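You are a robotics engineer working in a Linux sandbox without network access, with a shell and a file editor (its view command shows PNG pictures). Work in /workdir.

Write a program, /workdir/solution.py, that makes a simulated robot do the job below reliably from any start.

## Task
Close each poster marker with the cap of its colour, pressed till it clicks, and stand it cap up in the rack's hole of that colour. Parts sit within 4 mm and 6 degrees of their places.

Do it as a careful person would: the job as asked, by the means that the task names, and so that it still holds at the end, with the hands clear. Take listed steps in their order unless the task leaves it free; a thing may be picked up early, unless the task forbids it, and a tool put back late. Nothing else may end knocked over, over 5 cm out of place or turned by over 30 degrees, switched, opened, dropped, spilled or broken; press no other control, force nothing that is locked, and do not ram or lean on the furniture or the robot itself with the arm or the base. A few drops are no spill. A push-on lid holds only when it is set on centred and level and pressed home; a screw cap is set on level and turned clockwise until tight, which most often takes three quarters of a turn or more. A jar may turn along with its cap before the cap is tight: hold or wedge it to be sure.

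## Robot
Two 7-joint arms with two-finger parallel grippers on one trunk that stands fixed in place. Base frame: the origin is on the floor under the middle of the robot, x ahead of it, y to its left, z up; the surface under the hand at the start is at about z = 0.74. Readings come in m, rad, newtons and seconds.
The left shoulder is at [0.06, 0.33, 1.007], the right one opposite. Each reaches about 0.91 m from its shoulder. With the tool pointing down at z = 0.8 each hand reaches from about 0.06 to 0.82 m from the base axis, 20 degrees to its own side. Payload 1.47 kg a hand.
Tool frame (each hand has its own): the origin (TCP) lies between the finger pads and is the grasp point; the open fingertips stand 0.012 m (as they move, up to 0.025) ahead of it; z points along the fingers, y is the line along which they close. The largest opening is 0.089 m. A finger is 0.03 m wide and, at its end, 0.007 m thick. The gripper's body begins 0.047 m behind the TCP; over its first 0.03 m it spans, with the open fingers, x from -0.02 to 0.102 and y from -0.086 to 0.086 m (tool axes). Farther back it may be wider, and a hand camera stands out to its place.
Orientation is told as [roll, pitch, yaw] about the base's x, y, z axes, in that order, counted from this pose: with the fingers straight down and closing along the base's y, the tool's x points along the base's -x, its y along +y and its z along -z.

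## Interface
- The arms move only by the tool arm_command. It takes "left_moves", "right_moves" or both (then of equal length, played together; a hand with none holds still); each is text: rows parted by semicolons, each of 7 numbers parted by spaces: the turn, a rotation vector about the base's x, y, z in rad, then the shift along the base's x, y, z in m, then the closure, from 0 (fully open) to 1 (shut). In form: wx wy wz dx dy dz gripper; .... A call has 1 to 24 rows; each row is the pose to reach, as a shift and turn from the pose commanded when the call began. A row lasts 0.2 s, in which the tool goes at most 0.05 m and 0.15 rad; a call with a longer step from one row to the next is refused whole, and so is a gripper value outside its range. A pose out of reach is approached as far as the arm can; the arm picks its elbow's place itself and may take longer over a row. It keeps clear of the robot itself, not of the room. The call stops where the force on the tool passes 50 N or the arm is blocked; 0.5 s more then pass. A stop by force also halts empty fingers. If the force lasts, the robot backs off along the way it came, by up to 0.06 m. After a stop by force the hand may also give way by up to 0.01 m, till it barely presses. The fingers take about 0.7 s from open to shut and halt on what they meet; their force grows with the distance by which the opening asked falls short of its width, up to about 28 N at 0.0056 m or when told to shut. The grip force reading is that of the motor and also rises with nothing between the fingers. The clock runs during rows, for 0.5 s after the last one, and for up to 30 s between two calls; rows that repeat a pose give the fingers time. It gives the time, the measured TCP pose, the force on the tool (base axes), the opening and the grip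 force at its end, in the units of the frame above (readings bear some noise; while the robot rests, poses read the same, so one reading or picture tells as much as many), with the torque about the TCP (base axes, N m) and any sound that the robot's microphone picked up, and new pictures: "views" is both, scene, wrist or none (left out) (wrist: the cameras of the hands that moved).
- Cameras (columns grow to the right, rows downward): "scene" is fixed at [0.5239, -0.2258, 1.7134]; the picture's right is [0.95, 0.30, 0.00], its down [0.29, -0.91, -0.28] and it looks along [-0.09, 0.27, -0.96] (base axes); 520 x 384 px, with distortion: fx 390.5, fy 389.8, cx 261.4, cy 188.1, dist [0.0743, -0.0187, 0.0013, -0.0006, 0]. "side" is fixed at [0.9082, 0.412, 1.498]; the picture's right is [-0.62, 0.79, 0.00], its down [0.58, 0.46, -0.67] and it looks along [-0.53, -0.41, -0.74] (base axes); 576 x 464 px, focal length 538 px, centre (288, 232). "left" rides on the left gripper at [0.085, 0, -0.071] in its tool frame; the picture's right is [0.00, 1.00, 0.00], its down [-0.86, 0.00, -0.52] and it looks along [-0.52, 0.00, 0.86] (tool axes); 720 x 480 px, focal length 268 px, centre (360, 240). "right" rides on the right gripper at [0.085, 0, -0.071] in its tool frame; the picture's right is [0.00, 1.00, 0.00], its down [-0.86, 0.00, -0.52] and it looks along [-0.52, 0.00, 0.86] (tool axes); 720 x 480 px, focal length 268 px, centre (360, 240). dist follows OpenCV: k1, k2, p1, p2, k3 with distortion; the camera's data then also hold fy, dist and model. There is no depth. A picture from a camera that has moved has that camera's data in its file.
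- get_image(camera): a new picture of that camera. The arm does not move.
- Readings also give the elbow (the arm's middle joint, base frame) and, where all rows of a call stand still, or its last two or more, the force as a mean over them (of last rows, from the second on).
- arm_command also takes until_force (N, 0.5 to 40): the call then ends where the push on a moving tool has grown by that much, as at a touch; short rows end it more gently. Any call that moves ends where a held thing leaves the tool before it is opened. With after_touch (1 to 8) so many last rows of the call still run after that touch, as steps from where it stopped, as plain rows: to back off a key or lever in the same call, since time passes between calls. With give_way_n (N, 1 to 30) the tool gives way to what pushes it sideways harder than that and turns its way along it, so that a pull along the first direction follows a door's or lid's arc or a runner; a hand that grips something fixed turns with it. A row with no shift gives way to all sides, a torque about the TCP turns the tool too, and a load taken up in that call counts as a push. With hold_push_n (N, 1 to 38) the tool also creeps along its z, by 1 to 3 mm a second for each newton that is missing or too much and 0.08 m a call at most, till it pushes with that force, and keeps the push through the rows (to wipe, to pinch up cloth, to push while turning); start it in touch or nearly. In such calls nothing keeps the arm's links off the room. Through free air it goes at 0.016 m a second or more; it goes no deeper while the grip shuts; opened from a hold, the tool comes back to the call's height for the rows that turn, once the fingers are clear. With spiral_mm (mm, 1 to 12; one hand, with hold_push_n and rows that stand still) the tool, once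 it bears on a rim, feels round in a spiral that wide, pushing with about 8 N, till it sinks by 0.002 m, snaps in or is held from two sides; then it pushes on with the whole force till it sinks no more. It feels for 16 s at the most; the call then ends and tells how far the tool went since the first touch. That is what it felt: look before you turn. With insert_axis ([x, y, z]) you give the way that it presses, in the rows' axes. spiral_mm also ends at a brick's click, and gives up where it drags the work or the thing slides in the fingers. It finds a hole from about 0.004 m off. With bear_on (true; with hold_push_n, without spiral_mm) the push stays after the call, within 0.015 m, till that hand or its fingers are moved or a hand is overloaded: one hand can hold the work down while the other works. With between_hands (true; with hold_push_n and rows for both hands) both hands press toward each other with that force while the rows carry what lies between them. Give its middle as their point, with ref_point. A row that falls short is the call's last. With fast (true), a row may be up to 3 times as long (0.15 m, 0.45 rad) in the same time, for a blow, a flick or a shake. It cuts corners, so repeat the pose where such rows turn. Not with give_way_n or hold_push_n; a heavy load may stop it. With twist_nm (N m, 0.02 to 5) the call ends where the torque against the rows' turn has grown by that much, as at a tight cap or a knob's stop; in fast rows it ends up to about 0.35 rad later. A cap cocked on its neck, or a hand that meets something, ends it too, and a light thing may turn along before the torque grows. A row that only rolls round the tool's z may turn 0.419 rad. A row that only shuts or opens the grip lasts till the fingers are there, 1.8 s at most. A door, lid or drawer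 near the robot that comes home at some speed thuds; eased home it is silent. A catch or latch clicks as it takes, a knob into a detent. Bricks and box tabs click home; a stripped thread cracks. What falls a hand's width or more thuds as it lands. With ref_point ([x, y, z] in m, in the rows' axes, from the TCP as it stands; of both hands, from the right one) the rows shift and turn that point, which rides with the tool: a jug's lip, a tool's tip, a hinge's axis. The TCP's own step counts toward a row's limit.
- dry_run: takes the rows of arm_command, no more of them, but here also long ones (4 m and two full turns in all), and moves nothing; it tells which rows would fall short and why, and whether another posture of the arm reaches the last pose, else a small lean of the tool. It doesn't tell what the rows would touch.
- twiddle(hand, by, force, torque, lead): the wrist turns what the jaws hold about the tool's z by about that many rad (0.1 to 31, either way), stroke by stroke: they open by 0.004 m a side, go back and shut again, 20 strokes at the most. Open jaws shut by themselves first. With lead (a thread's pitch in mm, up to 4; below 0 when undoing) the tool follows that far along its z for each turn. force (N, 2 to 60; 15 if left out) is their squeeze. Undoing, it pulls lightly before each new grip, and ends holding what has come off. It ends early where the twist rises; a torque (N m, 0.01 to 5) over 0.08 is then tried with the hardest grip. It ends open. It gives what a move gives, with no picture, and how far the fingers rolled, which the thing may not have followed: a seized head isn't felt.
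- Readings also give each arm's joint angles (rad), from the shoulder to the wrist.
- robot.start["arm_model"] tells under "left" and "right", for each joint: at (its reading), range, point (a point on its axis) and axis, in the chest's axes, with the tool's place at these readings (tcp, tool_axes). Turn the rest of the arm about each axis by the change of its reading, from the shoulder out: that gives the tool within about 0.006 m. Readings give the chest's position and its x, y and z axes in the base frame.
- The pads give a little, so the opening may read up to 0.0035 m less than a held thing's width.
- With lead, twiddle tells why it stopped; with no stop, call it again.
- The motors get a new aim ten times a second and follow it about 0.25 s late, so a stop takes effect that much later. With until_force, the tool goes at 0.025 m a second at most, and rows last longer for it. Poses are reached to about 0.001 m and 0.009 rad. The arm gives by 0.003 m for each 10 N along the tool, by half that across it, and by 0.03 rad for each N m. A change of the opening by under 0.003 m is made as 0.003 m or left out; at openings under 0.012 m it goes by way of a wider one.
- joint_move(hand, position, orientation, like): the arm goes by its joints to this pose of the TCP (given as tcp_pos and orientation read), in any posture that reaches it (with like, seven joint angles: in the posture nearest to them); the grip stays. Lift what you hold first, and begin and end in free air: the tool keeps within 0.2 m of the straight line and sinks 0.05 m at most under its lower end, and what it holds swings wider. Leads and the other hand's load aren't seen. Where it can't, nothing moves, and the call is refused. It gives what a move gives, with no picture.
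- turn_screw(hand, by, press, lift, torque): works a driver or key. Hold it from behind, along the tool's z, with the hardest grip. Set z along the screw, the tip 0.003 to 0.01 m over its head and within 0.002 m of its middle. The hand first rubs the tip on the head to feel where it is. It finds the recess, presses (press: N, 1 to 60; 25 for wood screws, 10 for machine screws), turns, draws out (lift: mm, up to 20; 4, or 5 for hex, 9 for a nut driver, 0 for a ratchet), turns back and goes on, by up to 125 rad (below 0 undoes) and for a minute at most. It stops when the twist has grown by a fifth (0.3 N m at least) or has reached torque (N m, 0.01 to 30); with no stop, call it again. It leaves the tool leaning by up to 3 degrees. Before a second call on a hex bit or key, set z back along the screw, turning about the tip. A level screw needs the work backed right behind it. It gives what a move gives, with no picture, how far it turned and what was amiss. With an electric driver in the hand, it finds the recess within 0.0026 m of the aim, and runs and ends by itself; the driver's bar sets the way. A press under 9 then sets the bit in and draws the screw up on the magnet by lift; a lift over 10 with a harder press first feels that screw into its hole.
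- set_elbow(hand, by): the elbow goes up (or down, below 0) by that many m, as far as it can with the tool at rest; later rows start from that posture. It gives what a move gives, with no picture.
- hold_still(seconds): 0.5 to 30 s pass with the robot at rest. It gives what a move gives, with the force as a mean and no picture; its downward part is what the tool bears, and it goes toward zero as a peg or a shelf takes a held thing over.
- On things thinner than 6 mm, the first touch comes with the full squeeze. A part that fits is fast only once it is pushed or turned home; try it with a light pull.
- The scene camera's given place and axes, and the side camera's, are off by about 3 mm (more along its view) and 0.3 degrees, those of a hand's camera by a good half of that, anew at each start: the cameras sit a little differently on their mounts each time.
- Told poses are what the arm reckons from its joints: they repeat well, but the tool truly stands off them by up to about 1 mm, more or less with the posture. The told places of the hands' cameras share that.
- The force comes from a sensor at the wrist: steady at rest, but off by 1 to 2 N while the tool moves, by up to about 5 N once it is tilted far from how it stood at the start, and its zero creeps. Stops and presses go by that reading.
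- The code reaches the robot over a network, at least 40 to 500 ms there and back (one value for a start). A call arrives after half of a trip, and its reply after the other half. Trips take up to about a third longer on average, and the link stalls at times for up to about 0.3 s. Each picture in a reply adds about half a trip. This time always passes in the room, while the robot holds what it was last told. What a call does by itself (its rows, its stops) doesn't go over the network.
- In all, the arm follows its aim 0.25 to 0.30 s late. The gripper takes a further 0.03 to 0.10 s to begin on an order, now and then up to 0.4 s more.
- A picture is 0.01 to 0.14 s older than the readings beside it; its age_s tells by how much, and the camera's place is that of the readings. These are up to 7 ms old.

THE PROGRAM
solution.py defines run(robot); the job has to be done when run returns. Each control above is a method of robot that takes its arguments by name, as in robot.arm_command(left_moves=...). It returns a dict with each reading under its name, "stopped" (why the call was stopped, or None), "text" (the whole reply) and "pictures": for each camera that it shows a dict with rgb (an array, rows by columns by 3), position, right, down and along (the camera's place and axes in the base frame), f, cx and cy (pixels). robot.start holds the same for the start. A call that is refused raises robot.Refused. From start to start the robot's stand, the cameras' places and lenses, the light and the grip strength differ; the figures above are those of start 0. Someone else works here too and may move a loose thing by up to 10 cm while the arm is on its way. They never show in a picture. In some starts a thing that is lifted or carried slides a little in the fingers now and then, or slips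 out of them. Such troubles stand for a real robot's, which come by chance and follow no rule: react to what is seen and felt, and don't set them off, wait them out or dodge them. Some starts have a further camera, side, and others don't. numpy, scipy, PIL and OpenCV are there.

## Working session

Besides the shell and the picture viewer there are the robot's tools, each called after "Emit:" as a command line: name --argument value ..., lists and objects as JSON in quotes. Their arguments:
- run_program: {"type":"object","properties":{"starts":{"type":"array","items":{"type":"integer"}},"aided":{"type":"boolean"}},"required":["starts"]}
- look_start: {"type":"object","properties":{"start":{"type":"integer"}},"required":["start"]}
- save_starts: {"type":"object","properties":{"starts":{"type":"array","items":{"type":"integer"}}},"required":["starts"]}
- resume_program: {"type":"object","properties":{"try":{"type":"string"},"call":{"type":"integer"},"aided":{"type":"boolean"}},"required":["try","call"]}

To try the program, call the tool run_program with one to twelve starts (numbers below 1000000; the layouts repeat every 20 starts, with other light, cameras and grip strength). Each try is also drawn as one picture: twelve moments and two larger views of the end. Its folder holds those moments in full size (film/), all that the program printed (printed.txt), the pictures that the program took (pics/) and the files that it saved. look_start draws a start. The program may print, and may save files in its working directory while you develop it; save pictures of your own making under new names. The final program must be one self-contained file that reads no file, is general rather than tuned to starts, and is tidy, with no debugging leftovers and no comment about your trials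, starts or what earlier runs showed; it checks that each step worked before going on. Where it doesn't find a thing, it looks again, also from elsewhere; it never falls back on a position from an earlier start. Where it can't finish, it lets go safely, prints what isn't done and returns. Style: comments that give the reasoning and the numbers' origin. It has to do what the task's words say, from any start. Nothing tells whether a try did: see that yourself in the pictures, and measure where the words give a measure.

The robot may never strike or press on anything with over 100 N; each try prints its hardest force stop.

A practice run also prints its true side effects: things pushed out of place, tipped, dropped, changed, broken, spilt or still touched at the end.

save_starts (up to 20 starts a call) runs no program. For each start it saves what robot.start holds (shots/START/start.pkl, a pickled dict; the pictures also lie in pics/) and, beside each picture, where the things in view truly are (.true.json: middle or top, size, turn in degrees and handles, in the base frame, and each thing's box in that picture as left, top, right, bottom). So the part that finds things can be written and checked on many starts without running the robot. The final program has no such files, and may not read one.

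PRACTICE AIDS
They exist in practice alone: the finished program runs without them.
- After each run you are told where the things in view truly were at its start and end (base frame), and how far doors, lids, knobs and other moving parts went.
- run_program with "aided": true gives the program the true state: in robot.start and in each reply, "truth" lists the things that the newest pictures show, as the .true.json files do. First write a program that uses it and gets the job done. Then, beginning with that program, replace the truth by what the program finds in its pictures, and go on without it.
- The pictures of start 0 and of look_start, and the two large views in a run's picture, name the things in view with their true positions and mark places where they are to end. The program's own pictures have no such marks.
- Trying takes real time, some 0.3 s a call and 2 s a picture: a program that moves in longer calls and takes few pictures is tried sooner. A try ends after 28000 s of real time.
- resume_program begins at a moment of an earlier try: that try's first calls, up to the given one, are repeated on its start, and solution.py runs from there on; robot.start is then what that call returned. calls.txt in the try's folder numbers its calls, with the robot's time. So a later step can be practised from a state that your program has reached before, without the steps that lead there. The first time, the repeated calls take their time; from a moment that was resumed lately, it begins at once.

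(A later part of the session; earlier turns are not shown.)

```bash
cd /workdir && cat src/d_job.py
```

```text
# ------------------------------------------------------------------------------------------------------------- the job

def lying_grip(s, degrees):
    """A grip on a lying rod: the fingers' lowest corner comes 6.5 mm under its axis, just short of the board."""
    angle = degrees * DEG
    return grip_of(s, 0.025 - (0.0065 - 0.015 * abs(np.cos(angle))) / abs(np.sin(angle)), angle)


def cap_grip(degrees):
    """A grip on a cap from its closed end. Some 10 mm at the mouth stay free, for the cameras to see."""
    return grip_of(0.010 + 0.005 * abs(np.sin(degrees * DEG)), 0.025, degrees * DEG)


# Grips, each with a cost that says how much less it is liked. A marker is held near its middle, with the camera on
# the nib's side; held at other angles than these, it can't be set on the board with room left for the other hand.
# Grips of negative angle let the tool lean back over the rack, which lengthens the arm's reach.
BARREL_GRIPS = [(lying_grip(s, angle), 15 * abs(s - 0.055) + (abs(angle - 90) / 25) ** 3)
                for s in (0.045, 0.055, 0.070) for angle in (75, 90, 105)]
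CAP_GRIPS = ([(cap_grip(angle), max(0.025 * angle, -0.003 * angle)) for angle in (30, 15, 0, -15, -25, -35)]
             + [(lying_grip(0.023, angle), 0.01 * (90 + angle)) for angle in (-90, -75, -60)])
STANDING_GRIPS = [(cap_grip(angle).slid(-SHOULDER), 0.003 * abs(angle)) for angle in (-20, -35, -50, -62)]
# Grips for a part that lies awkwardly and only has to be got up.
ANY_GRIPS = {kind: [(lying_grip(s, angle), 0.3 + 10 * abs(s - places[0]))
                    for s in places for angle in (60, 90, 120, -60, -90, -120)]
             for kind, places in (("cap", [0.017]), ("marker", [0.055, 0.012, 0.030, 0.075, 0.092]),
                                  ("closed", [0.055, 0.012, 0.030, 0.075, 0.128]))}
FINGERTIPS = [(grip_of(SHOULDER + CAP_L, 0.025, 0.0), 0.0)]     # the shut fingers' ends on top of the cap

TOUCH = 4.0           # N; the force reading is off by 1 to 2 N while the tool moves
PASSING = 0.034       # opening in a hand-over: 8 mm of play on each side of the cap
RELEASE = 0.027       # opening in the rack, where the next cap stands 29 mm from the fingers' middle
TRIES = 4             # failures after which a colour gives the others their turn; it has three such turns

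Plan = namedtuple("Plan", "cost posture p R grip opening")


class Job:
    def __init__(self, robot):
        self.bench = Bench()
        self.body = Body(robot, self.bench)
        self.eyes = Eyes(self.body, self.bench)
        self.hands, self.parts = self.body.hands, self.bench.parts
        self.failures = dict.fromkeys(COLOURS, 0)
        self.colour = COLOURS[0]     # the one being worked on

    def cheapest(self, cost):
        """The index of the least cost. After failures chance has a say, so that the same way isn't tried for ever."""
        doubt = 0.08 * max(self.failures[self.colour] - 1, 0)
        return int(np.argmin(cost + self.body.random.uniform(0, doubt, len(cost))))

    def holders(self, part):
        """The hands that hold a part, the one nearer to the butt first."""
        return sorted((hand for hand in self.hands if hand.load is part), key=lambda hand: hand.held_at)

    def look_with_both(self):
        self.eyes.measure_held([self.eyes.look(hand) for hand in self.hands])
        for hand in self.hands:
            if hand.load:
                hand.load.sure = True

    # ---- picking up and laying down

    def plan_pick(self, hand, part, grips):
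        closings = around(part.rod.axis, np.arange(0, 360, 15) * DEG)
        closings = closings[np.abs(closings[:, 2]) < 0.1]     # level, or one finger would meet the board first
        p, R = (np.concatenate(x) for x in zip(*(tool_for(grip, part.rod, closings) for grip, _ in grips)))
        which = np.repeat(np.arange(len(grips)), len(closings))
        stations = [(p, R), (p + 0.06 * UP, R), (p - 0.03 * R[:, :, 2], R), (p - 0.07 * R[:, :, 2], R)]
        sink = 0.004 + max(self.bench.floor + part.radius - part.rod.at(part.length / 2)[2], 0)
        plans = []
        for opening, dislike in ((0.042, 0.0), (0.027, 0.3)):
            cost, Q = self.body.rate(hand, stations, hand.shape(opening, loaded=False), part, sink)
            cost += dislike + np.array([penalty for _, penalty in grips])[which]
            i = self.cheapest(cost)
            plans.append(Plan(cost[i], Q[i], p[i], R[i], grips[which[i]][0], opening))
        return min(plans, key=lambda plan: plan.cost)

    def pick(self, hand, part, grips):
        """Hover over the part, look at it, and take it. If it is not where it was, the hand follows it."""
        body = self.body
        for looks in range(5):
            looked = looks > 0 and part.sure
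            self.eyes.find([part])
            plan = self.plan_pick(hand, part, grips)
            if not np.isfinite(plan.cost):
                raise Trouble(f"the {hand.name} hand can't get at the {part}")
            body.open(hand, plan.opening)
            if looked and hand.is_near(plan.p - 0.07 * plan.R[:, 2], plan.R):
                break
            body.travel(hand, plan.posture)
            self.eyes.update(self.eyes.look(hand), part)
        else:
            raise Trouble(f"the place of the {part} doesn't settle")

        # A lying part is held low, so there the fingers feel for the board; beside a standing one they touch nothing.
        inward, lying = plan.R[:, 2], abs(part.rod.axis[2]) < 0.5
        body.glide(hand, plan.p - 0.035 * inward, plan.R)
        touched = body.glide(hand, plan.p + (0.006 if lying else 0.0) * inward, touch=TOUCH)
        short = (plan.p - hand.p) @ inward
        if touched:
            body.back_off(hand, 0.003)
        if short < 0.005:
            body.shut(hand)
        part.sure = False
        if short >= 0.005 or abs(hand.opening - 2 * part.radius) > 0.0045:
            felt = "met something" if short >= 0.005 else f"shut to {hand.opening * 1000:.0f} mm"
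            body.open(hand, plan.opening)
            body.back_off(hand, 0.07)
            raise Trouble(f"the fingers {felt} at the {part}")
        hand.load, hand.grip, part.rod = part, plan.grip, None
        body.glide(hand, hand.p + 0.06 * UP)

    def drag_clear(self, part):
        """Where no hand gets its fingers round a lying part, the shut fingertips are set on it and draw it to where it
        is freer. Along its axis it follows them; sideways it rolls, so it goes half as far and may not leave their
        30 mm of width."""
        body, rod, random, count = self.body, part.rod, self.body.random, 500
        if abs(rod.axis[2]) > 0.9:
            raise Trouble(f"no hand can get at the standing {part}")
        side = unit(np.cross(UP, rod.axis))
        begin, end = random.uniform(-0.012, 0.012, (2, count, 1))     # the fingertips' middle, from the part's
        along = random.uniform(-0.06, 0.06, (count, 1)) * random.integers(0, 2, (count, 1))
        facing = side * random.choice([-1, 1], (count, 1))
        R = frame(facing, np.cross(facing, UP))
        p = rod.at(random.uniform(0.3, 0.7, (count, 1)) * part.length) + begin * side + (part.radius + 0.025) * UP
        shift, way = (along * rod.axis + times * (end - begin) * side for times in (1, 2))
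        gaps = self.bench.gap(placed(rod_balls(part.kind, rod), shift, np.eye(3))[:, :, None], but=part)
        freedom = np.minimum(gaps, 0.04).mean(axis=1) + np.minimum(gaps.min(axis=1), 0.0)
        stations = [(p, R), (p + way, R), (p + 0.05 * UP, R)]
        rated = [body.rate(hand, stations, hand.shape(0.0), part) for hand in self.hands]
        cost = np.concatenate([cost - 150 * freedom for cost, _ in rated])
        k, i = divmod(self.cheapest(cost), count)
        if not np.isfinite(cost.min()):
            raise Trouble(f"no hand can get at the {part}")
        hand = self.hands[k]
        body.shut(hand)
        body.travel(hand, rated[k][1][i])
        body.glide(hand, p[i] + 0.012 * UP, R[i])
        part.sure = False
        body.glide(hand, p[i] - 0.005 * UP, touch=TOUCH)
        if hand.p[2] < p[i, 2] + 0.005:     # the first rows stand still while the push builds up
            rows = np.outer(np.maximum(np.arange(-5, 19), 0) / 18, np.r_[0, 0, 0, way[i]])
            body.play({hand: rows}, hold_push_n=TOUCH)
        body.glide(hand, hand.p + 0.06 * UP)

    def get_up(self, part, grips):
        """Pick a part up with the hand that does it best; `grips` has a list for each hand."""
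        for _ in range(4):
            self.eyes.find([part])
            if part.racked:
                return
            costs = {hand: self.plan_pick(hand, part, grips[hand]).cost for hand in self.hands}
            hand = min(costs, key=costs.get)
            if np.isfinite(costs[hand]):
                return self.pick(hand, part, grips[hand])
            # Neighbours nearer than an open finger needs are better done first than pushed about.
            gaps = [ball_gap(rod_balls(part.kind, part.rod), rod_balls(other.kind, other.rod))
                    for other in self.eyes.loose_parts() if other.rod and other.colour != part.colour]
            if min(gaps, default=1.0) < 0.02 and self.failures[self.colour] < TRIES:
                self.failures[self.colour] = TRIES - 1
                raise Trouble(f"the {part} has to wait till its neighbours are gone")
            self.drag_clear(part)
        raise Trouble(f"the {part} doesn't come clear")

    def lay_down(self, hand):
        """Lay the held part on a free spot of the board that both hands can reach."""
        body, part, random, count = self.body, hand.load, self.body.random, 600
        spots = self.bench.middle + np.c_[random.uniform(-0.09, 0.03, count), random.uniform(-0.25, 0.25, count),
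                                          np.zeros(count)]
        # Where the grip lets the part neither lie flat nor stand, its lower end is set on the board, and it tips over.
        slope = random.choice([0, 0, 0, 0, -20, 20, -40, 40, -55, 55, 90 * (part.kind == "cap")], (count, 1)) * DEG
        heading = random.uniform(0, 2 * np.pi, count)
        axis = level(heading) * np.cos(slope) + UP * np.sin(slope)
        height = 0.006 + part.radius * np.cos(slope) + part.length / 2 * np.abs(np.sin(slope))
        rods = Rod(spots + UP * height - axis * part.length / 2, axis)
        p, R = tool_for(hand.grip, rods, level(heading + random.choice([-0.5, 0.5], count) * np.pi))
        stations = [(p, R), (p - 0.06 * R[:, :, 2], R), (p + 0.06 * UP, R)]
        cost, Q = body.rate(hand, stations, hand.shape(PASSING), sink=0.002)
        balls = placed(rod_balls(part.kind, hand.grip), p, R)
        around_it = np.minimum(self.bench.gap(balls), ball_gap(balls, self.bench.chocks))
        cost += 3 * (np.abs(slope[:, 0]) % (90 * DEG)) + 40 * np.maximum(0.03 - around_it, 0)
        cost += 3 * np.abs(spots[:, 1] - self.bench.middle[1])
        i = self.cheapest(cost)
        if not np.isfinite(cost[i]):
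            raise Trouble(f"no free spot for the {part}")
        body.travel(hand, Q[i])
        body.glide(hand, p[i] + 0.015 * UP, R[i])
        if body.glide(hand, p[i] - 0.012 * UP, touch=TOUCH):
            body.glide(hand, hand.p + 0.002 * UP)
        part.rod, part.sure = hand.rod, False
        self.let_go(hand)

    def fetch(self, marker, cap):
        """Get the marker into one hand and the cap into the other; returns the two hands in that order."""
        def cap_grips(hand):
            # A grip on the cap from which the marker can later be stood saves a hand-over.
            return [(grip, penalty + min(self.plan_stand(hand, grip.slid(-SHOULDER)).cost, 0.4))
                    for grip, penalty in CAP_GRIPS]

        def cost(hand, part, grips):
            if hand.load or self.holders(part):
                return 0.0 if hand.load is part else np.inf
            return self.plan_pick(hand, part, grips).cost

        for _ in range(3):
            self.eyes.find([marker, cap])
            steps = [[(hand, marker, BARREL_GRIPS), (hand.other, cap, cap_grips(hand.other))] for hand in self.hands]
            costs = np.array([[cost(*step) for step in pair] for pair in steps])
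            # Arms that reach across each other have to take turns.
            marker_y, cap_y = (part.rod.base[1] if part.rod else self.holders(part)[0].p[1] for part in (marker, cap))
            best = (costs.sum(axis=1) + [hand.side * (marker_y - cap_y) < 0 for hand in self.hands]).argmin()
            if np.isfinite(costs[best].sum()):
                # The hand that is nearer to the middle goes first, which clears the way for the other.
                for hand, part, grips in sorted(steps[best], key=lambda step: abs(step[0].p[1] - self.bench.middle[1])):
                    if not hand.load:
                        self.pick(hand, part, grips)
                return steps[best][0][0], steps[best][1][0]
            # A part lies awkwardly, or both lie where only one hand reaches: lay one of them down anew.
            if not any(hand.load for hand in self.hands):
                part = cap if np.isinf(costs[:, 1]).sum() >= np.isinf(costs[:, 0]).sum() else marker
                self.get_up(part, dict.fromkeys(self.hands, ANY_GRIPS[part.kind] + CAP_GRIPS * (part is cap)))
            self.lay_down(next(hand for hand in self.hands if hand.load))
        raise Trouble(f"the {marker} and its cap can't be taken one in each hand")

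    # ---- the two hands together

    def bring_together(self, holder, second, grips, to_press):
        """Carry the holder's marker to where the second hand can reach it with one of these grips, and set that hand
        ready. For a press the marker is set on the board, nib up, and the hand waits beyond the nib: the board then
        bears a force that would make the marker slide in the fingers. Else the hand waits drawn back."""
        body, random, count, rolls = self.body, self.body.random, 100, 12
        # Steeper than 62 degrees, the butt needs a friction of only 0.5 to stay where it is on the board.
        slope = random.uniform(62 if to_press else 0, 82, (count, 1)) * DEG
        axis = level(random.normal(90 * second.side, 45, count) * DEG) * np.cos(slope) + UP * np.sin(slope)
        span = 0.09 + 0.03 * min(self.failures[self.colour], 3)
        base = self.bench.middle + random.uniform([-span - 0.01, -span, 0.004], [0.04, span, 0.004], (count, 3))
        if not to_press:
            base += random.uniform(0.12, 0.17, (count, 1)) * UP - SHOULDER * axis * [0.5, 0.5, 1]
        closing = around(axis, random.uniform(0, 2 * np.pi, count))
        may_stay = holder.rod.axis[2] > 0.85 and holder.rod.base[2] < self.bench.floor + 0.008
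        if may_stay:
            base[0], axis[0], closing[0] = holder.rod.base, holder.rod.axis, holder.R[:, 1]
        rods = Rod(np.repeat(base, rolls, axis=0), np.repeat(axis, rolls, axis=0))
        spin = rods.axis * np.tile(np.arange(rolls) * 2 * np.pi / rolls, count)[:, None]
        closing = apply(turn(spin), np.repeat(closing, rolls, axis=0))
< truncated lines 248-299 >
...'s camera to see the cap's mouth
            p, R = tool_for(capper.grip, Rod(aim, marker.axis), capper.R[:, 1])
            tilt = np.linalg.norm(swing(cap.axis, marker.axis))
            if tilt > 20 * DEG or np.linalg.norm(across(aim - cap.base, marker.axis)) > 0.02:
                raise Trouble(f"the {holder.load} or its cap has shifted in the fingers")
            body.glide(capper, p, R)
            # After a small correction about a millimetre of error is left, which the neck's cone takes up.
            if tilt > 5 * DEG or np.linalg.norm(aim - cap.base) > 0.004:
                continue
            unloaded = capper.force
            touched = body.glide(capper, p - marker.axis * (MARKER_L - SHOULDER + 0.012), R, touch=TOUCH)
            mouth_at = (capper.rod.base - holder.rod.base) @ marker.axis
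            if body.clicked or touched and mouth_at < SHOULDER + 0.007:
                colour = holder.load.colour
                del self.parts[colour, "marker"], self.parts[colour, "cap"]
                holder.load = capper.load = self.parts[colour, "closed"] = Part(colour, "closed")
                capper.grip = capper.grip.slid(-SHOULDER)
                return unloaded
            body.glide(capper, p)
            on_the_nib += mouth_at > MARKER_L - 0.008
            if on_the_nib == 2:     # no bore takes the nib: the cap is held the wrong way round
                capper.grip = capper.grip.reversed(CAP_L)
                break
        body.glide(capper, capper.p + 0.03 * holder.rod.axis)
        self.lay_down(capper)
        raise Trouble(f"the {holder.load.colour} cap doesn't go on")

    def press(self, pusher, unloaded):
        """Press the cap on with a force that grows till it clicks, the grip slips or 42 N are reached; then ease off.

        The arm is a spring. Measured: a tool gives 0.4 mm/N along its fingers, and 0.87 mm/N and 0.0025 rad/N across
        them. Each step forestalls that bending, undoes what is left of it, and yields to any force from the side."""
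        body, part, axis = self.body, pusher.other.load, pusher.other.rod.axis
        p, R = pusher.p, pusher.R
        lever = np.cross(axis, R[:, 2])

        def lean(more):
            shift = 0.0005 * across(pusher.force - unloaded, axis) - axis * more * (0.0004 + 0.00047 * lever @ lever)
            bend = np.clip(turn_between(pusher.R, R) + 0.0025 * more * lever, -0.08, 0.08)
            return body.play({pusher: [np.r_[bend, shift]] * 2})["stopped"]

        def push():
            return (pusher.force - unloaded) @ axis

        for _ in range(24):
            if body.clicked or (p - pusher.p) @ axis > 0.008 or push() > 42 or lean(3.0):
                break
        for _ in range(6):
            if push() > 2.5:
                lean(-min(push(), 14))
        part.fast = body.clicked

    def press_with_fingertips(self, holder):
        """For a cap that takes more force than a grip on its smooth side can pass on."""
        body, pusher, part = self.body, holder.other, holder.load
        if pusher.load:
            self.let_go(pusher)
        body.shut(pusher)
        grip = self.bring_together(holder, pusher, FINGERTIPS, to_press=True)
        self.look_with_both()
        axis = holder.rod.axis
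        p, R = tool_for(grip, holder.rod, pusher.R[:, 1])
        body.glide(pusher, p + 0.012 * axis, R)
        unloaded = pusher.force
        if body.glide(pusher, p - 0.008 * axis, touch=TOUCH):
            self.press(pusher, unloaded)
        body.glide(pusher, p + 0.04 * axis)
        if not part.fast:
            raise Trouble(f"the {part.colour} cap didn't click")

    def let_go(self, hand):
        self.body.open(hand, PASSING)
        self.body.back_off(hand, 0.06)

    def show(self, holder, grips):
        """Hold the marker out to the other hand, so that both cameras see it. Returns the grip that is made ready."""
        self.body.open(holder.other, PASSING)
        grip = self.bring_together(holder, holder.other, grips, to_press=False)
        self.look_with_both()
        return grip

    def hand_over(self, holder, grips):
        body, taker, part = self.body, holder.other, holder.load
        grip = self.show(holder, grips)
        p, R = tool_for(grip, holder.rod, taker.R[:, 1])
        if np.linalg.norm(p - 0.06 * R[:, 2] - taker.p) > 0.03:
            raise Trouble(f"the {part} has shifted in the fingers")
        body.glide(taker, p - 0.035 * R[:, 2], R)
        if not body.glide(taker, p, touch=TOUCH):
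            body.shut(taker)
        if abs(taker.opening - 2 * part.radius) > 0.0045:
            self.let_go(taker)
            raise Trouble(f"the {taker.name} hand missed the {part}")
        taker.load, taker.grip = part, grip
        self.let_go(holder)

    # ---- standing the closed marker in the rack

    def plan_stand(self, hand, grip):
        """The marker comes from the rack's front, its butt 20 mm over the top, and so passes those that stand."""
        heading = np.arange(-180, 180, 10) * DEG
        mouth = self.bench.mouth(self.colour)

        def station(back, height):
            return tool_for(grip, Rod(mouth - back * self.bench.rack[1][:, 0] + height * UP, UP), level(heading))

        p, R = station(0, -HOLE_DEPTH)
        hand_alone = hand.shape(RELEASE, loaded=False)
        stations = [(p, R), (p - 0.05 * R[:, :, 2], R), station(0, -0.015), station(0, 0.01), station(0.025, 0.015),
                    station(0.05, 0.02)]
        cost, Q = self.body.rate(hand, stations, hand_alone)
        # The camera has to have the butt in its picture and be well to the side, best in front, where no marker hides
        # the hole. Its picture ends 11 degrees behind the fingers' direction.
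        sight = grip.base - CAMERA
        if np.arctan2(sight[0], sight[2]) > 8 * DEG or np.linalg.norm(across(sight, grip.axis)) < 0.07:
            cost += np.inf
        cost += 0.3 * (1 - unit(across(apply(R, sight), UP)) @ self.bench.rack[1][:, 0])
        i = self.cheapest(cost)
        return Plan(cost[i], Q[i], *(x[i] for x in stations[-1]), grip, RELEASE)

    def grip_for_standing(self, part):
        """Returns the hand that can stand the marker as it holds it; passes the marker on till there is one. Returns
        None if the marker turns out to have dropped into its hole."""
        def standing_grips(hand):
            rated = [(grip, penalty + self.plan_stand(hand, grip).cost) for grip, penalty in STANDING_GRIPS]
            return sorted((pair for pair in rated if pair[1] < 2.5), key=lambda pair: pair[1])[:2]

        def first_grips(hand):
            passing = 0.5 if standing_grips(hand.other) else 10
            others = [(grip, penalty + passing) for grip, penalty in BARREL_GRIPS + ANY_GRIPS["closed"]]
            return standing_grips(hand) + others

        by_the_barrel = [(lying_grip(0.050, 90), 0.0)]
        for _ in range(7):
            holders = self.holders(part)
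            if not holders:
                self.get_up(part, {hand: first_grips(hand) for hand in self.hands})
                if part.racked:
                    return None
                continue
            top = holders[-1]
            by_cap = top.held_at > 0.09
            if by_cap:
                if len(holders) == 1 and not part.sure:
                    self.show(top, by_the_barrel)
                better = standing_grips(top)
                if self.plan_stand(top, top.grip).cost < (better[0][1] + 0.6 if better else 2.5):
                    if len(holders) == 2:
                        self.let_go(holders[0])
                    return top
            if len(holders) == 2:
                self.let_go(top)
            elif by_cap:
                self.hand_over(top, by_the_barrel)
            elif standing_grips(top.other):
                self.hand_over(top, standing_grips(top.other))
            else:
                self.lay_down(top)
        raise Trouble(f"no hand can stand the {part}")

    def stand(self, hand):
        body, part = self.body, hand.load
        part.sure = False     # should this fail, the other hand's camera is to check the grip

        def look():
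            view = self.eyes.look(hand)
            if not self.eyes.rack_in_place([view]):
                raise Trouble("the rack is no longer where it was")
            self.eyes.measure_held([view], with_rack=True)

        for looks in range(4):
            plan = self.plan_stand(hand, hand.grip)
            if not np.isfinite(plan.cost):
                raise Trouble(f"the {hand.name} hand can't reach the {part.colour} hole")
            if looks and hand.is_near(plan.p, plan.R):
                break
            body.travel(hand, plan.posture)
            look()
        else:
            raise Trouble(f"the place of the {part.colour} hole doesn't settle")

        # The hole leaves 1.7 mm of play. Where the butt meets the rim all the same, it is tried round about.
        nudges = iter(np.vstack([np.zeros((2, 3)), 0.0025 * level(np.arange(5) * 144 * DEG)]))
        for _ in range(7):
            mouth = self.bench.mouth(part.colour)
            p, R = tool_for(hand.grip, Rod(mouth + 0.008 * UP, UP), plan.R[:, 1])
            miss, tilt = np.linalg.norm(mouth + 0.008 * UP - hand.rod.base), np.linalg.norm(swing(hand.rod.axis, UP))
            if miss > 0.08 or tilt > 25 * DEG:
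                raise Trouble(f"the {part} has shifted in the fingers")
            if miss < 0.004 and tilt < 3 * DEG:
                p += next(nudges)
                body.glide(hand, p, R)
                # The hole's floor has to be felt, and at about its depth.
                touched = body.glide(hand, p - (HOLE_DEPTH + 0.018) * UP, R, touch=TOUCH)
                if touched and mouth[2] - hand.rod.base[2] > HOLE_DEPTH - 0.012:
                    break
            body.glide(hand, p, R)
            look()
        else:
            body.glide(hand, hand.p + 0.02 * UP)
            raise Trouble(f"the {part} doesn't go into its hole")
        body.glide(hand, hand.p + 0.001 * UP)
        body.open(hand, RELEASE)
        part.rod, part.racked = self.bench.seat(part.colour), True
        body.back_off(hand, 0.05)
        self.eyes.check_racked([part], [self.eyes.look(hand)])
        if not part.racked:
            raise Trouble(f"the {part} isn't standing in its hole")

    # ---- the whole

    def put_down(self, hand):
        if hand.load and hand.load is hand.other.load:
            self.let_go(self.holders(hand.load)[-1])
        if hand.load:
            self.lay_down(hand)

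    def finish(self, colour):
        """Take one colour from whatever state it is in to the end."""
        self.colour = colour
        # Every third failure, what is held is laid down and taken anew, unless a loose cap would fall off it.
        afresh = self.failures[colour] in (3, 6, 9)
        for hand in self.hands:
            if hand.load and (hand.load.colour != colour or afresh and (hand.load.fast or hand.load.kind != "closed")):
                self.put_down(hand)
        self.sort_out_loose_caps()
        if (colour, "closed") not in self.parts:
            holder, capper = self.fetch(self.parts[colour, "marker"], self.parts[colour, "cap"])
            self.body.clicked = False
            self.press(capper, self.put_cap_on(holder, capper))
            self.look_with_both()
        part = self.parts[colour, "closed"]
        if not part.fast:
            self.press_with_fingertips(self.holders(part)[0])
        if hand := self.grip_for_standing(part):
            self.stand(hand)

    def sort_out_loose_caps(self):
        """A cap that hasn't clicked stays on only while the marker is held nib up; else they are two parts again."""
        for (colour, kind), part in list(self.parts.items()):
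            if kind == "closed" and not part.fast:
                holders = self.holders(part)
                part.fast = self.body.clicked and colour == self.colour
                if not part.fast and not (holders and holders[0].held_at < 0.09):
                    del self.parts[colour, kind]
                    self.parts.update({(colour, kind): Part(colour, kind) for kind in ("marker", "cap")})
                    for hand in holders:
                        hand.load, hand.grip = self.parts[colour, "cap"], hand.grip.slid(SHOULDER)

    def to_do(self):
        return [colour for colour in COLOURS
                if not ((colour, "closed") in self.parts and self.parts[colour, "closed"].racked)]

    def next_colour(self):
        """What is in hand is finished first. Else the holes are filled from the middle between the arms outward, as
        the hands come from the sides; a colour that keeps failing waits till the others have made room."""
        def rank(colour):
            in_hand = any(hand.load and hand.load.colour == colour for hand in self.hands)
            return self.failures[colour] // TRIES, not in_hand, abs(self.bench.mouth(colour)[1])
        return min((colour for colour in self.to_do() if self.failures[colour] < 3 * TRIES), key=rank, default=None)

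    def attempt(self, step, *arguments):
        """Tells whether a step went through. A degenerate fit ends in a ValueError, which is one more setback."""
        try:
            step(*arguments)
            return True
        except (Trouble, self.body.robot.Refused, ValueError) as trouble:
            print(f"Setback: {trouble}.")
            self.sort_out_loose_caps()
            return False

    def check_all(self):
        """A last look at the whole rack, from in front."""
        views = self.eyes.look_at(self.hands[0], self.bench.rack[0] + 0.04 * UP, 0, 25, 0.3) or [self.eyes.look()]
        self.eyes.rack_in_place(views)
        self.eyes.check_racked([part for part in self.parts.values() if part.racked], views)

    def work(self):
        for _ in range(3):
            while colour := self.next_colour():
                self.failures[colour] += not self.attempt(self.finish, colour)
            if self.attempt(self.check_all) and not self.next_colour():
                break

    def set_down_below(self, hand):
        """The last resort: lower the load till it touches something, and let go of it there."""
        height = self.bench.height(placed(hand.shape(), hand.p, hand.R))
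        self.body.glide(hand, hand.p - (height + 0.01) * UP, touch=TOUCH)
        self.let_go(hand)

    def run(self):
        if any(self.attempt(self.eyes.survey) for _ in range(4)):
            self.work()
        for hand in self.hands:
            for step in (self.put_down, self.put_down, self.set_down_below):
                if hand.load:
                    self.attempt(step, hand)
        for hand in self.hands:
            self.attempt(self.body.stand_by, hand, True)
        undone = self.to_do()
        print(f"Not done: {', '.join(undone)}." if undone else "All markers are closed and stand in the rack.")


def run(robot):
    Job(robot).run()
```

```bash
cd /workdir && sed -n 240,305p src/d_job.py
```

```text
            base += random.uniform(0.12, 0.17, (count, 1)) * UP - SHOULDER * axis * [0.5, 0.5, 1]
        closing = around(axis, random.uniform(0, 2 * np.pi, count))
        may_stay = holder.rod.axis[2] > 0.85 and holder.rod.base[2] < self.bench.floor + 0.008
        if may_stay:
            base[0], axis[0], closing[0] = holder.rod.base, holder.rod.axis, holder.R[:, 1]
        rods = Rod(np.repeat(base, rolls, axis=0), np.repeat(axis, rolls, axis=0))
        spin = rods.axis * np.tile(np.arange(rolls) * 2 * np.pi / rolls, count)[:, None]
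        closing = apply(turn(spin), np.repeat(closing, rolls, axis=0))

        def rate(hand, grip, shape, begin):
            p, R = tool_for(grip, rods, closing)
            back = p - 0.06 * R[:, :, 2]
            stations = [(p, R), (back, R), (back if begin is None else p + begin, R)]
            cost, Q = body.rate(hand, stations, shape, sink=0.005)
            cost += 3 * np.maximum(hand.side * R[:, 1, 2], 0)     # a hand that comes from the far side crosses the arms
            sight = unit(across(p + apply(R, CAMERA) - rods.base, rods.axis)).reshape(count, rolls, 3)
            return cost.reshape(count, rolls), sight, Q, stations

        hand_shape = holder.shape(PASSING, loaded=False)
        held_shape = np.vstack([hand_shape, rod_balls("closed", holder.grip)])
        cost, sight, Q, stations = rate(holder, holder.grip, held_shape, 0.025 * UP * to_press)
        if may_stay:
            cost[0, 0], Q[0] = -0.5, holder.q
        options = []
        for grip, penalty in grips:
            cost2, sight2, Q2, stations2 = rate(second, grip, hand_shape, 0.05 * rods.axis if to_press else None)
            # Each camera is blind to depth, so they should look at the marker from sides that are at right angles.
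            total = cost[:, :, None] + cost2[:, None, :] + penalty + 1.5 * (sight @ np.swapaxes(sight2, 1, 2)) ** 2
            # Whether the hands keep clear of each other depends only on their rolls; the arms are checked below.
            one = placed(held_shape, *(x[:rolls, None] for x in stations[0]))
            two = np.concatenate([placed(hand_shape, p[:rolls], R[:rolls]) for p, R in stations2], axis=1)
            total[:, ball_gap(one, two) < 0.004] = np.inf
            options += [(total[n, i, j], n * rolls + i, n * rolls + j, grip, Q2, stations2)
                        for n, i, j in np.argwhere(total < 4)]
        for _, i, j, grip, Q2, stations2 in sorted(options, key=lambda option: option[0])[:1500]:
            p, R = stations[0][0][i], stations[0][1][i]
            one = np.vstack([placed(held_shape, p, R), holder.whole(Q[i], hand_shape)[0, len(hand_shape):]])
            two = np.vstack([placed(hand_shape, p[j], R[j]) for p, R in stations2] + [*second.whole(Q2[j], hand_shape)])
            if ball_gap(one, two) > 0.004:
                break
        else:
            raise Trouble(f"no place where both hands can reach the {holder.load}")
        if not (may_stay and i == 0):
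            body.travel(holder, Q[i])
            if to_press and not body.glide(holder, p - 0.015 * UP, R, touch=TOUCH):
                body.glide(holder, p + 0.025 * UP)
                self.eyes.measure_held([self.eyes.look(holder)])
                raise Trouble(f"the {holder.load} didn't meet the board")
        body.travel(second, Q2[j], shoo=False)
        return grip

    def put_cap_on(self, holder, capper):
        """Line the cap up with the nib by sight and slide it on till it rests on the marker's neck."""
        body = self.body
        self.bring_together(holder, capper, [(capper.grip.slid(-SHOULDER), 0.0)], to_press=True)
        on_the_nib = 0
        for _ in range(8):
            self.look_with_both()
            marker, cap = holder.rod, capper.rod
            aim = marker.at(MARKER_L + 0.007)     # near enough for the holder's camera to see the cap's mouth
            p, R = tool_for(capper.grip, Rod(aim, marker.axis), capper.R[:, 1])
            tilt = np.linalg.norm(swing(cap.axis, marker.axis))
            if tilt > 20 * DEG or np.linalg.norm(across(aim - cap.base, marker.axis)) > 0.02:
                raise Trouble(f"the {holder.load} or its cap has shifted in the fingers")
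            body.glide(capper, p, R)
            # After a small correction about a millimetre of error is left, which the neck's cone takes up.
```

```bash
cd /workdir && cat src/b_motion.py
```

```text
# ------------------------------------------------------------------------------------------- what is known of the bench

class Part:
    """A marker, a cap or a closed marker. Its rod is None while it is in a hand or its place is unknown."""

    def __init__(self, colour, kind):
        self.colour, self.kind = colour, kind
        self.length = PROFILE[kind][-1, 1]
        self.radius = BARREL_R if kind == "marker" else CAP_R
        self.rod = None
        self.sure = False                   # its rod was seen from more than one side
        self.fast = self.racked = False     # the cap has clicked; the marker stands in its hole

    def __str__(self):
        return f"{self.colour} {'closed marker' if self.kind == 'closed' else self.kind}"


class Bench:
    def __init__(self):
        self.parts = {(colour, kind): Part(colour, kind) for colour in COLOURS for kind in ("marker", "cap")}
        self.rack = None                      # (origin, axes)
        self.order = None                     # the holes' colours, along the rack's y
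        self.chocks = None                    # balls round the markers' first places, where low blocks stay behind
        self.floor = TABLE_Z + BOARD_RISE     # height of the board's face
        self.middle = np.array([0.6, 0.0, self.floor])     # where the hands meet; at first the middle of their reach

    def set_rack(self, origin, axes):
        """The hands meet 0.11 m in front of the rack, which leaves their bodies room beside the markers in it."""
        self.rack, self.middle = (origin, axes), np.r_[origin[0] - 0.11, origin[1], self.floor]
        for part in self.parts.values():
            if part.racked:
                part.rod = self.seat(part.colour)

    def mouth(self, colour):
        return self.rack[0] + self.rack[1][:, 1] * PITCH * (self.order.index(colour) - HOLES // 2)

    def seat(self, colour):
        return Rod(self.mouth(colour) - HOLE_DEPTH * UP, UP)

    def height(self, balls):
        """How far a set of balls is above the board, for each of many poses."""
        return (balls[..., 2] - balls[..., 3]).min(axis=-1) - self.floor

    def gap(self, balls, but=None):
        """The least gap from a set of balls to the rack and the parts, for each of many poses."""
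        gap = np.ones(balls.shape[:-2])
        if self.rack:
            outside = np.abs((balls[..., :3] - self.rack[0]) @ self.rack[1] - RACK_MIDDLE) - RACK_HALF
            gap = (np.linalg.norm(np.maximum(outside, 0), axis=-1) - balls[..., 3]).min(axis=-1)
        things = [rod_balls(part.kind, part.rod) for part in self.parts.values() if part.rod and part is not but]
        return np.minimum(gap, ball_gap(balls, np.vstack(things))) if things else gap


# -------------------------------------------------------------------------------------------------------------- moving

class Hand:
    """One arm and its gripper: the newest readings, and the part it holds with that part's rod in the tool frame."""

    def __init__(self, name, start):
        self.name, self.side, self.other = name, 1 if name == "left" else -1, None
        self.arm = Arm(start["arm_model"][name], np.array(start["chest position"]), np.array(start["chest axes"]))
        self.load = self.grip = None
        self.read(start)
        self.closure = float(np.clip(1 - self.opening / FULL_OPENING, 0, 1))

    def read(self, reply):
        self.p, self.R = np.array(reply[f"{self.name}_tcp_pos"]), from_angles(reply[f"{self.name}_orientation"])
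        self.q, self.force = np.array(reply[f"{self.name}_joint angles"]), np.array(reply[f"{self.name}_ft_force"])
        self.opening = reply[f"{self.name}_opening"]

    @property
    def rod(self):
        return self.grip.carried(self.p, self.R)

    @property
    def held_at(self):
        """How far along its load the hand holds it."""
        return (np.array([0.0, 0.0, 0.018]) - self.grip.base) @ self.grip.axis

    def is_near(self, p, R):
        """Whether a pose is so near that a straight move there needs no check."""
        return np.linalg.norm(p - self.p) < 0.025 and np.linalg.norm(turn_between(self.R, R)) < 0.4

    def shape(self, opening=None, loaded=True):
        """The hand and its load as balls. They swell by 5 % of their distance behind the TCP, since a small error in
        the tool's direction or in this model counts for more back there."""
        balls = hand_balls(self.opening if opening is None else opening)
        balls[:, 3] += 0.05 * np.maximum(-balls[:, 2] - 0.01, 0)
        return np.vstack([balls, rod_balls(self.load.kind, self.grip)]) if self.load and loaded else balls

    def whole(self, Q, shape):
        """Hand and arm as balls in the base frame, at each of the postures Q."""
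        p, R, points, _ = self.arm.forward(np.atleast_2d(Q))
        return np.concatenate([placed(shape, p, R), self.arm.links(points)], axis=1)

    def effort(self, Q):
        """A small cost for the way to postures Q; the last joint, which only rolls the hand, counts less."""
        return 0.12 * np.linalg.norm((Q - self.q) * [1, 1, 1, 1, 0.7, 0.7, 0.4], axis=-1)


class Body:
    """Moves the arms without touching what the bench is known to hold."""
    # Gaps kept on free paths. That to the board clears a standing cap, wherever someone may have put it. That to known
    # things allows for joint_move, which ends up to 0.08 rad off the posture asked and so strays on the way; it also
    # wants a few centimetres between the arms. From a tight end of a path, each gap has to grow at the rate below it.
    MARGINS = np.array([0.06, 0.025, 0.05])
    WIDENING = np.array([0.5, 0.25, 0.25])

    def __init__(self, robot, bench):
        self.robot, self.bench = robot, bench
        self.hands = left, right = [Hand(name, robot.start) for name in HANDS]
        left.other, right.other = right, left
        self.random = np.random.default_rng(0)
        self.clicked = False

    def call(self, control, **arguments):
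        """Every move goes through here, so that no click and no lost part is missed."""
        reply = getattr(self.robot, control)(**arguments)
        self.clicked |= any(word in str(reply.get("heard")) for word in ("snap", "click"))
        for hand in self.hands:
            hand.read(reply)
        lost = [hand for hand in self.hands if hand.load and hand.opening < 0.003]
        if lost:
            names = " and the ".join(str(hand.load) for hand in lost)
            for hand in lost:
                part, rod, hand.load, hand.grip = hand.load, hand.rod, None, None
                if part is not hand.other.load:     # it is looked for, and kept off, straight below
                    fall = self.bench.height(rod_balls(part.kind, rod))
                    part.rod, part.sure = Rod(rod.base - fall * UP, rod.axis), False
            raise Trouble(f"the {names} slipped out of the fingers")
        return reply

    def play(self, rows, **options):
        texts = {f"{hand.name}_moves": "; ".join(" ".join(f"{v:.5f}" for v in (*row, hand.closure)) for row in steps)
                 for hand, steps in rows.items()}
        return self.call("arm_command", **texts, **options)

    def glide(self, hand, p, R=None, touch=None):
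        """A straight move at 0.1 m/s at most. With touch (N) it ends where that force is met, and tells if it was."""
        change = np.r_[turn_between(hand.R, hand.R if R is None else R), p - hand.p]
        count = int(np.clip(np.ceil(max(np.linalg.norm(change[:3]) / 0.1, np.linalg.norm(change[3:]) / 0.02)), 1, 23))
        rows = change * np.minimum(np.arange(1, count + 2) / count, 1)[:, None]
        stopped = self.play({hand: rows}, **({"until_force": touch} if touch else {}))["stopped"]
        if stopped and touch:
            return True
        if stopped or np.linalg.norm(hand.p - p) > 0.006:
            raise Trouble(f"the {hand.name} arm fell short: {stopped or 'out of reach'}")
        return False

    def back_off(self, hand, distance):
        self.glide(hand, hand.p - hand.R[:, 2] * distance)

    def open(self, hand, opening):
        hand.load = hand.grip = None
        if abs(hand.opening - opening) > 0.002 or hand.closure == 1:
            hand.closure = 1 - opening / FULL_OPENING
            self.play({hand: np.zeros((1, 6))})

    def shut(self, hand):
        hand.closure = 1.0
        self.play({hand: np.zeros((2, 6))})

    def room(self, hand, Q):
        """The least gaps to the board, the things on it and the other arm (three columns) at each of the postures Q."""
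        balls, other = hand.whole(Q, hand.shape()), hand.other.whole(hand.other.q, hand.other.shape())
        return np.c_[self.bench.height(balls), self.bench.gap(balls), ball_gap(balls, other)]

    def route(self, hand, goal, thorough):
        """Postures that lead to `goal` on straight lines in joint space: directly, by rising or drawing back first,
        or by way of a random posture. Near its two ends a path may be as tight as those ends are. A thorough search
        tries more detours, and then narrower margins."""
        ends, count = np.array([hand.q, goal]), 200 if thorough else 20
        end_room, (end_p, end_R, _, _) = self.room(hand, ends), hand.arm.forward(ends)
        vias = ends[0] + self.random.uniform(-0.1, 1.1, (count, 1)) * (goal - ends[0])
        vias += self.random.normal(0, 1, (count, 7)) * self.random.uniform(0.05, 0.45, (count, 1))
        vias = np.clip(vias, hand.arm.range[:, 0] + 0.15, hand.arm.range[:, 1] - 0.15)
        vias = vias[np.argsort(np.linalg.norm(vias[:, None] - ends, axis=2).sum(axis=1) + hand.arm.strain(vias))]
        paths = [ends]
        for shift in (0.05 * UP, -0.06 * end_R[:, :, 2], 0.12 * UP, 0.08 * (UP - end_R[:, :, 2])):
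            (first, last), solved = hand.arm.inverse(end_p + shift, end_R, ends)
            paths += [path for path, fine in (([ends[0], first, goal], solved[0]), ([ends[0], last, goal], solved[1]),
                                              ([ends[0], first, last, goal], solved.all())) if fine]
        paths += [[ends[0], via, goal] for via in vias]
        for share in (1.0, 0.3) if thorough else (1.0,):
            for path in paths if end_room[1].min() > 0 else ():
                Q = np.vstack([np.linspace(a, b, 4 + int(np.abs(b - a).max() / 0.08)) for a, b in zip(path, path[1:])])
                from_ends = np.linalg.norm(hand.arm.forward(Q)[0][:, None] - end_p, axis=2)[:, :, None]
                needed = np.minimum(share * self.MARGINS, (end_room + share * self.WIDENING * from_ends).min(axis=1))
                needed -= 0.002
                if np.all(self.room(hand, Q[::4]) > needed[::4]) and np.all(self.room(hand, Q) > needed):
                    return path
        return None

    def try_travel(self, hand, goal, shoo=True):
        """Go to a posture through free air, if there is a way. With shoo, the other arm makes way if it has to: first
        a little, then far; and where this one shuts it in, both draw back."""
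        for k, in_the_way in enumerate(([hand.other], [hand.other], [hand, hand.other, hand]) if shoo else ()):
            if self.room(hand, goal)[0, 2] > self.MARGINS[2] and self.follow(hand, self.route(hand, goal, k == 2)):
                return True
            for either in in_the_way:
                self.stand_by(either, far=k > 0)
        return self.follow(hand, self.route(hand, goal, True))

    def travel(self, hand, goal, shoo=True):
        if not self.try_travel(hand, goal, shoo):
            raise Trouble(f"no free way for the {hand.name} arm")

    def follow(self, hand, path):
        if path is None:
            return False
        for a, b in zip(path, path[1:]):
            # Long swings are split, the more so near things, so that the arm keeps to the path that was checked.
            near = self.room(hand, np.linspace(a, b, 9))[:, 1].min() < 0.05
            longest = np.abs((b - a) * [1, 1, 1, 1, 1, 1, 0.6]).max()
            for q in np.linspace(a, b, 2 + int(longest / (0.6 if near else 1.1)))[1:]:
                self.swing_to(hand, q)
        return True

    def swing_to(self, hand, q):
        """One straight leg in joint space. joint_move won't pass as near the other arm as rows will, so where it
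        refuses, the tool is led along the same path by rows."""
        Q = np.linspace(hand.q, q, 2 + int(np.abs(q - hand.q).sum() / 0.06))[1:]
        p, R = hand.arm.forward(Q)[:2]
        try:
            stopped = self.call("joint_move", hand=hand.name, position=p[-1].tolist(), orientation=to_angles(R[-1]),
                                like=q.tolist())["stopped"]
        except self.robot.Refused:
            for k in range(0, len(Q), 24):
                rows = np.c_[turn_between(hand.R, R[k:k + 24]), p[k:k + 24] - hand.p]
                if stopped := self.play({hand: rows})["stopped"]:
                    break
        if stopped or np.linalg.norm(hand.p - p[-1]) > 0.01:
            raise Trouble(f"the {hand.name} arm fell short: {stopped or 'out of reach'}")

    def stand_by(self, hand, far=False):
        """Wait on the arm's own side, fingers down: over the board, or far off and high."""
        place = np.array([0.42, 0.36 * hand.side, 1.05]) if far else self.bench.middle + [-0.03, 0.24 * hand.side, 0.22]
        R = turn(UP * np.arange(0, 360, 30)[:, None] * DEG) @ FINGERS_DOWN
        cost, Q = self.rate(hand, [(np.tile(place, (len(R), 1)), R)], hand.shape())
        cost[self.room(hand, Q).min(axis=1) < 0.01] = np.inf
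        if np.isfinite(cost.min()) and np.linalg.norm(hand.p - place) > 0.02:
            self.follow(hand, self.route(hand, Q[cost.argmin()], True))

    def rate(self, hand, stations, shape, but=None, sink=0.0):
        """The cost of each of many ways to do a step, and the posture to begin it in. A way is a row of tool poses
        (stations) that are joined by straight moves: the pose of the work comes first, the one to begin at last.
        Where the board is meant to be touched, it is taken to lie lower by `sink`."""
        balls = [placed(shape, p, R) for p, R in stations]
        aside = np.min([self.bench.gap(at_station, but) for at_station in balls], axis=0)
        gap = np.minimum(aside, np.min([self.bench.height(at_station) for at_station in balls], axis=0) + sink)
        cost, postures = np.full(len(gap), np.inf), np.tile(hand.q, (len(gap), 1))
        # Fingers that point upward or back at the robot only lead to contorted postures.
        pointing = stations[0][1][:, :, 2]
        free = np.flatnonzero((gap > 0) & (pointing[:, 2] < 0.2) & (pointing[:, 0] > -0.75))
        if len(free):
            Q, strain = hand.arm.postures(stations[0][0][free], stations[0][1][free])
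            for p, R in stations[1:]:
                Q, solved = hand.arm.inverse(p[free], R[free], Q, steps=6)
                strain = np.where(solved, np.maximum(strain, hand.arm.strain(Q)), np.inf)
            links = hand.arm.links(hand.arm.forward(Q)[2])
            strain[np.minimum(self.bench.gap(links), self.bench.height(links)) < 0.01] = np.inf
            tightness = 100 * np.maximum(0.006 - gap, 0) + 15 * np.maximum(0.02 - aside, 0)
            cost[free], postures[free] = strain + hand.effort(Q) + tightness[free], Q
        return cost, postures
```

```bash
cd /workdir && cat dev/n.sh; sh dev/n.sh 027_start252 85 116 240 | head -90
```

```text
# n.sh run from to [width]: condensed notes
grep -v -E " F [0-9-]|route|stand_by|bring_together|together|put_cap_on|press " /workdir/runs/$1/notes.txt | awk -v a=$2 -v b=$3 '{n=substr($2,2)+0} n>=a&&n<=b' | sed 's/array//g; s/  */ /g; s/poster marker//g' | cut -d' ' -f2- | sed 's/^[0-9.]* #/#/' | cut -c1-${4:-190} | uniq
#87 <check_racked> [True] rcl 0.56/0.68
#87 finish purple
#87 pick right purple marker
#95 <update> purple marker err [ 0.7 -0. -0.4] rma 0.93/1.00
#100 picked at 55.0 ang 90 open 0.016 q [-0.01 0.3 0.353 2.084 -0.154 0.782 -2.707]
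#100 pick left purple cap
#108 <update> purple cap err [-1.3 1.3 -0.4] lca 0.85/1.00
#112 picked at 17.0 ang 0 open 0.018 q [ 0.569 0.152 -0.194 2.244 0.045 0.745 0.082]
#113 joint_move heard thud stopped stopped (left hand): the held thing left the tool; the commanded pose is now the measured one
#113 TROUBLE the purple cap slipped out of the fingers
#113 finish purple
```

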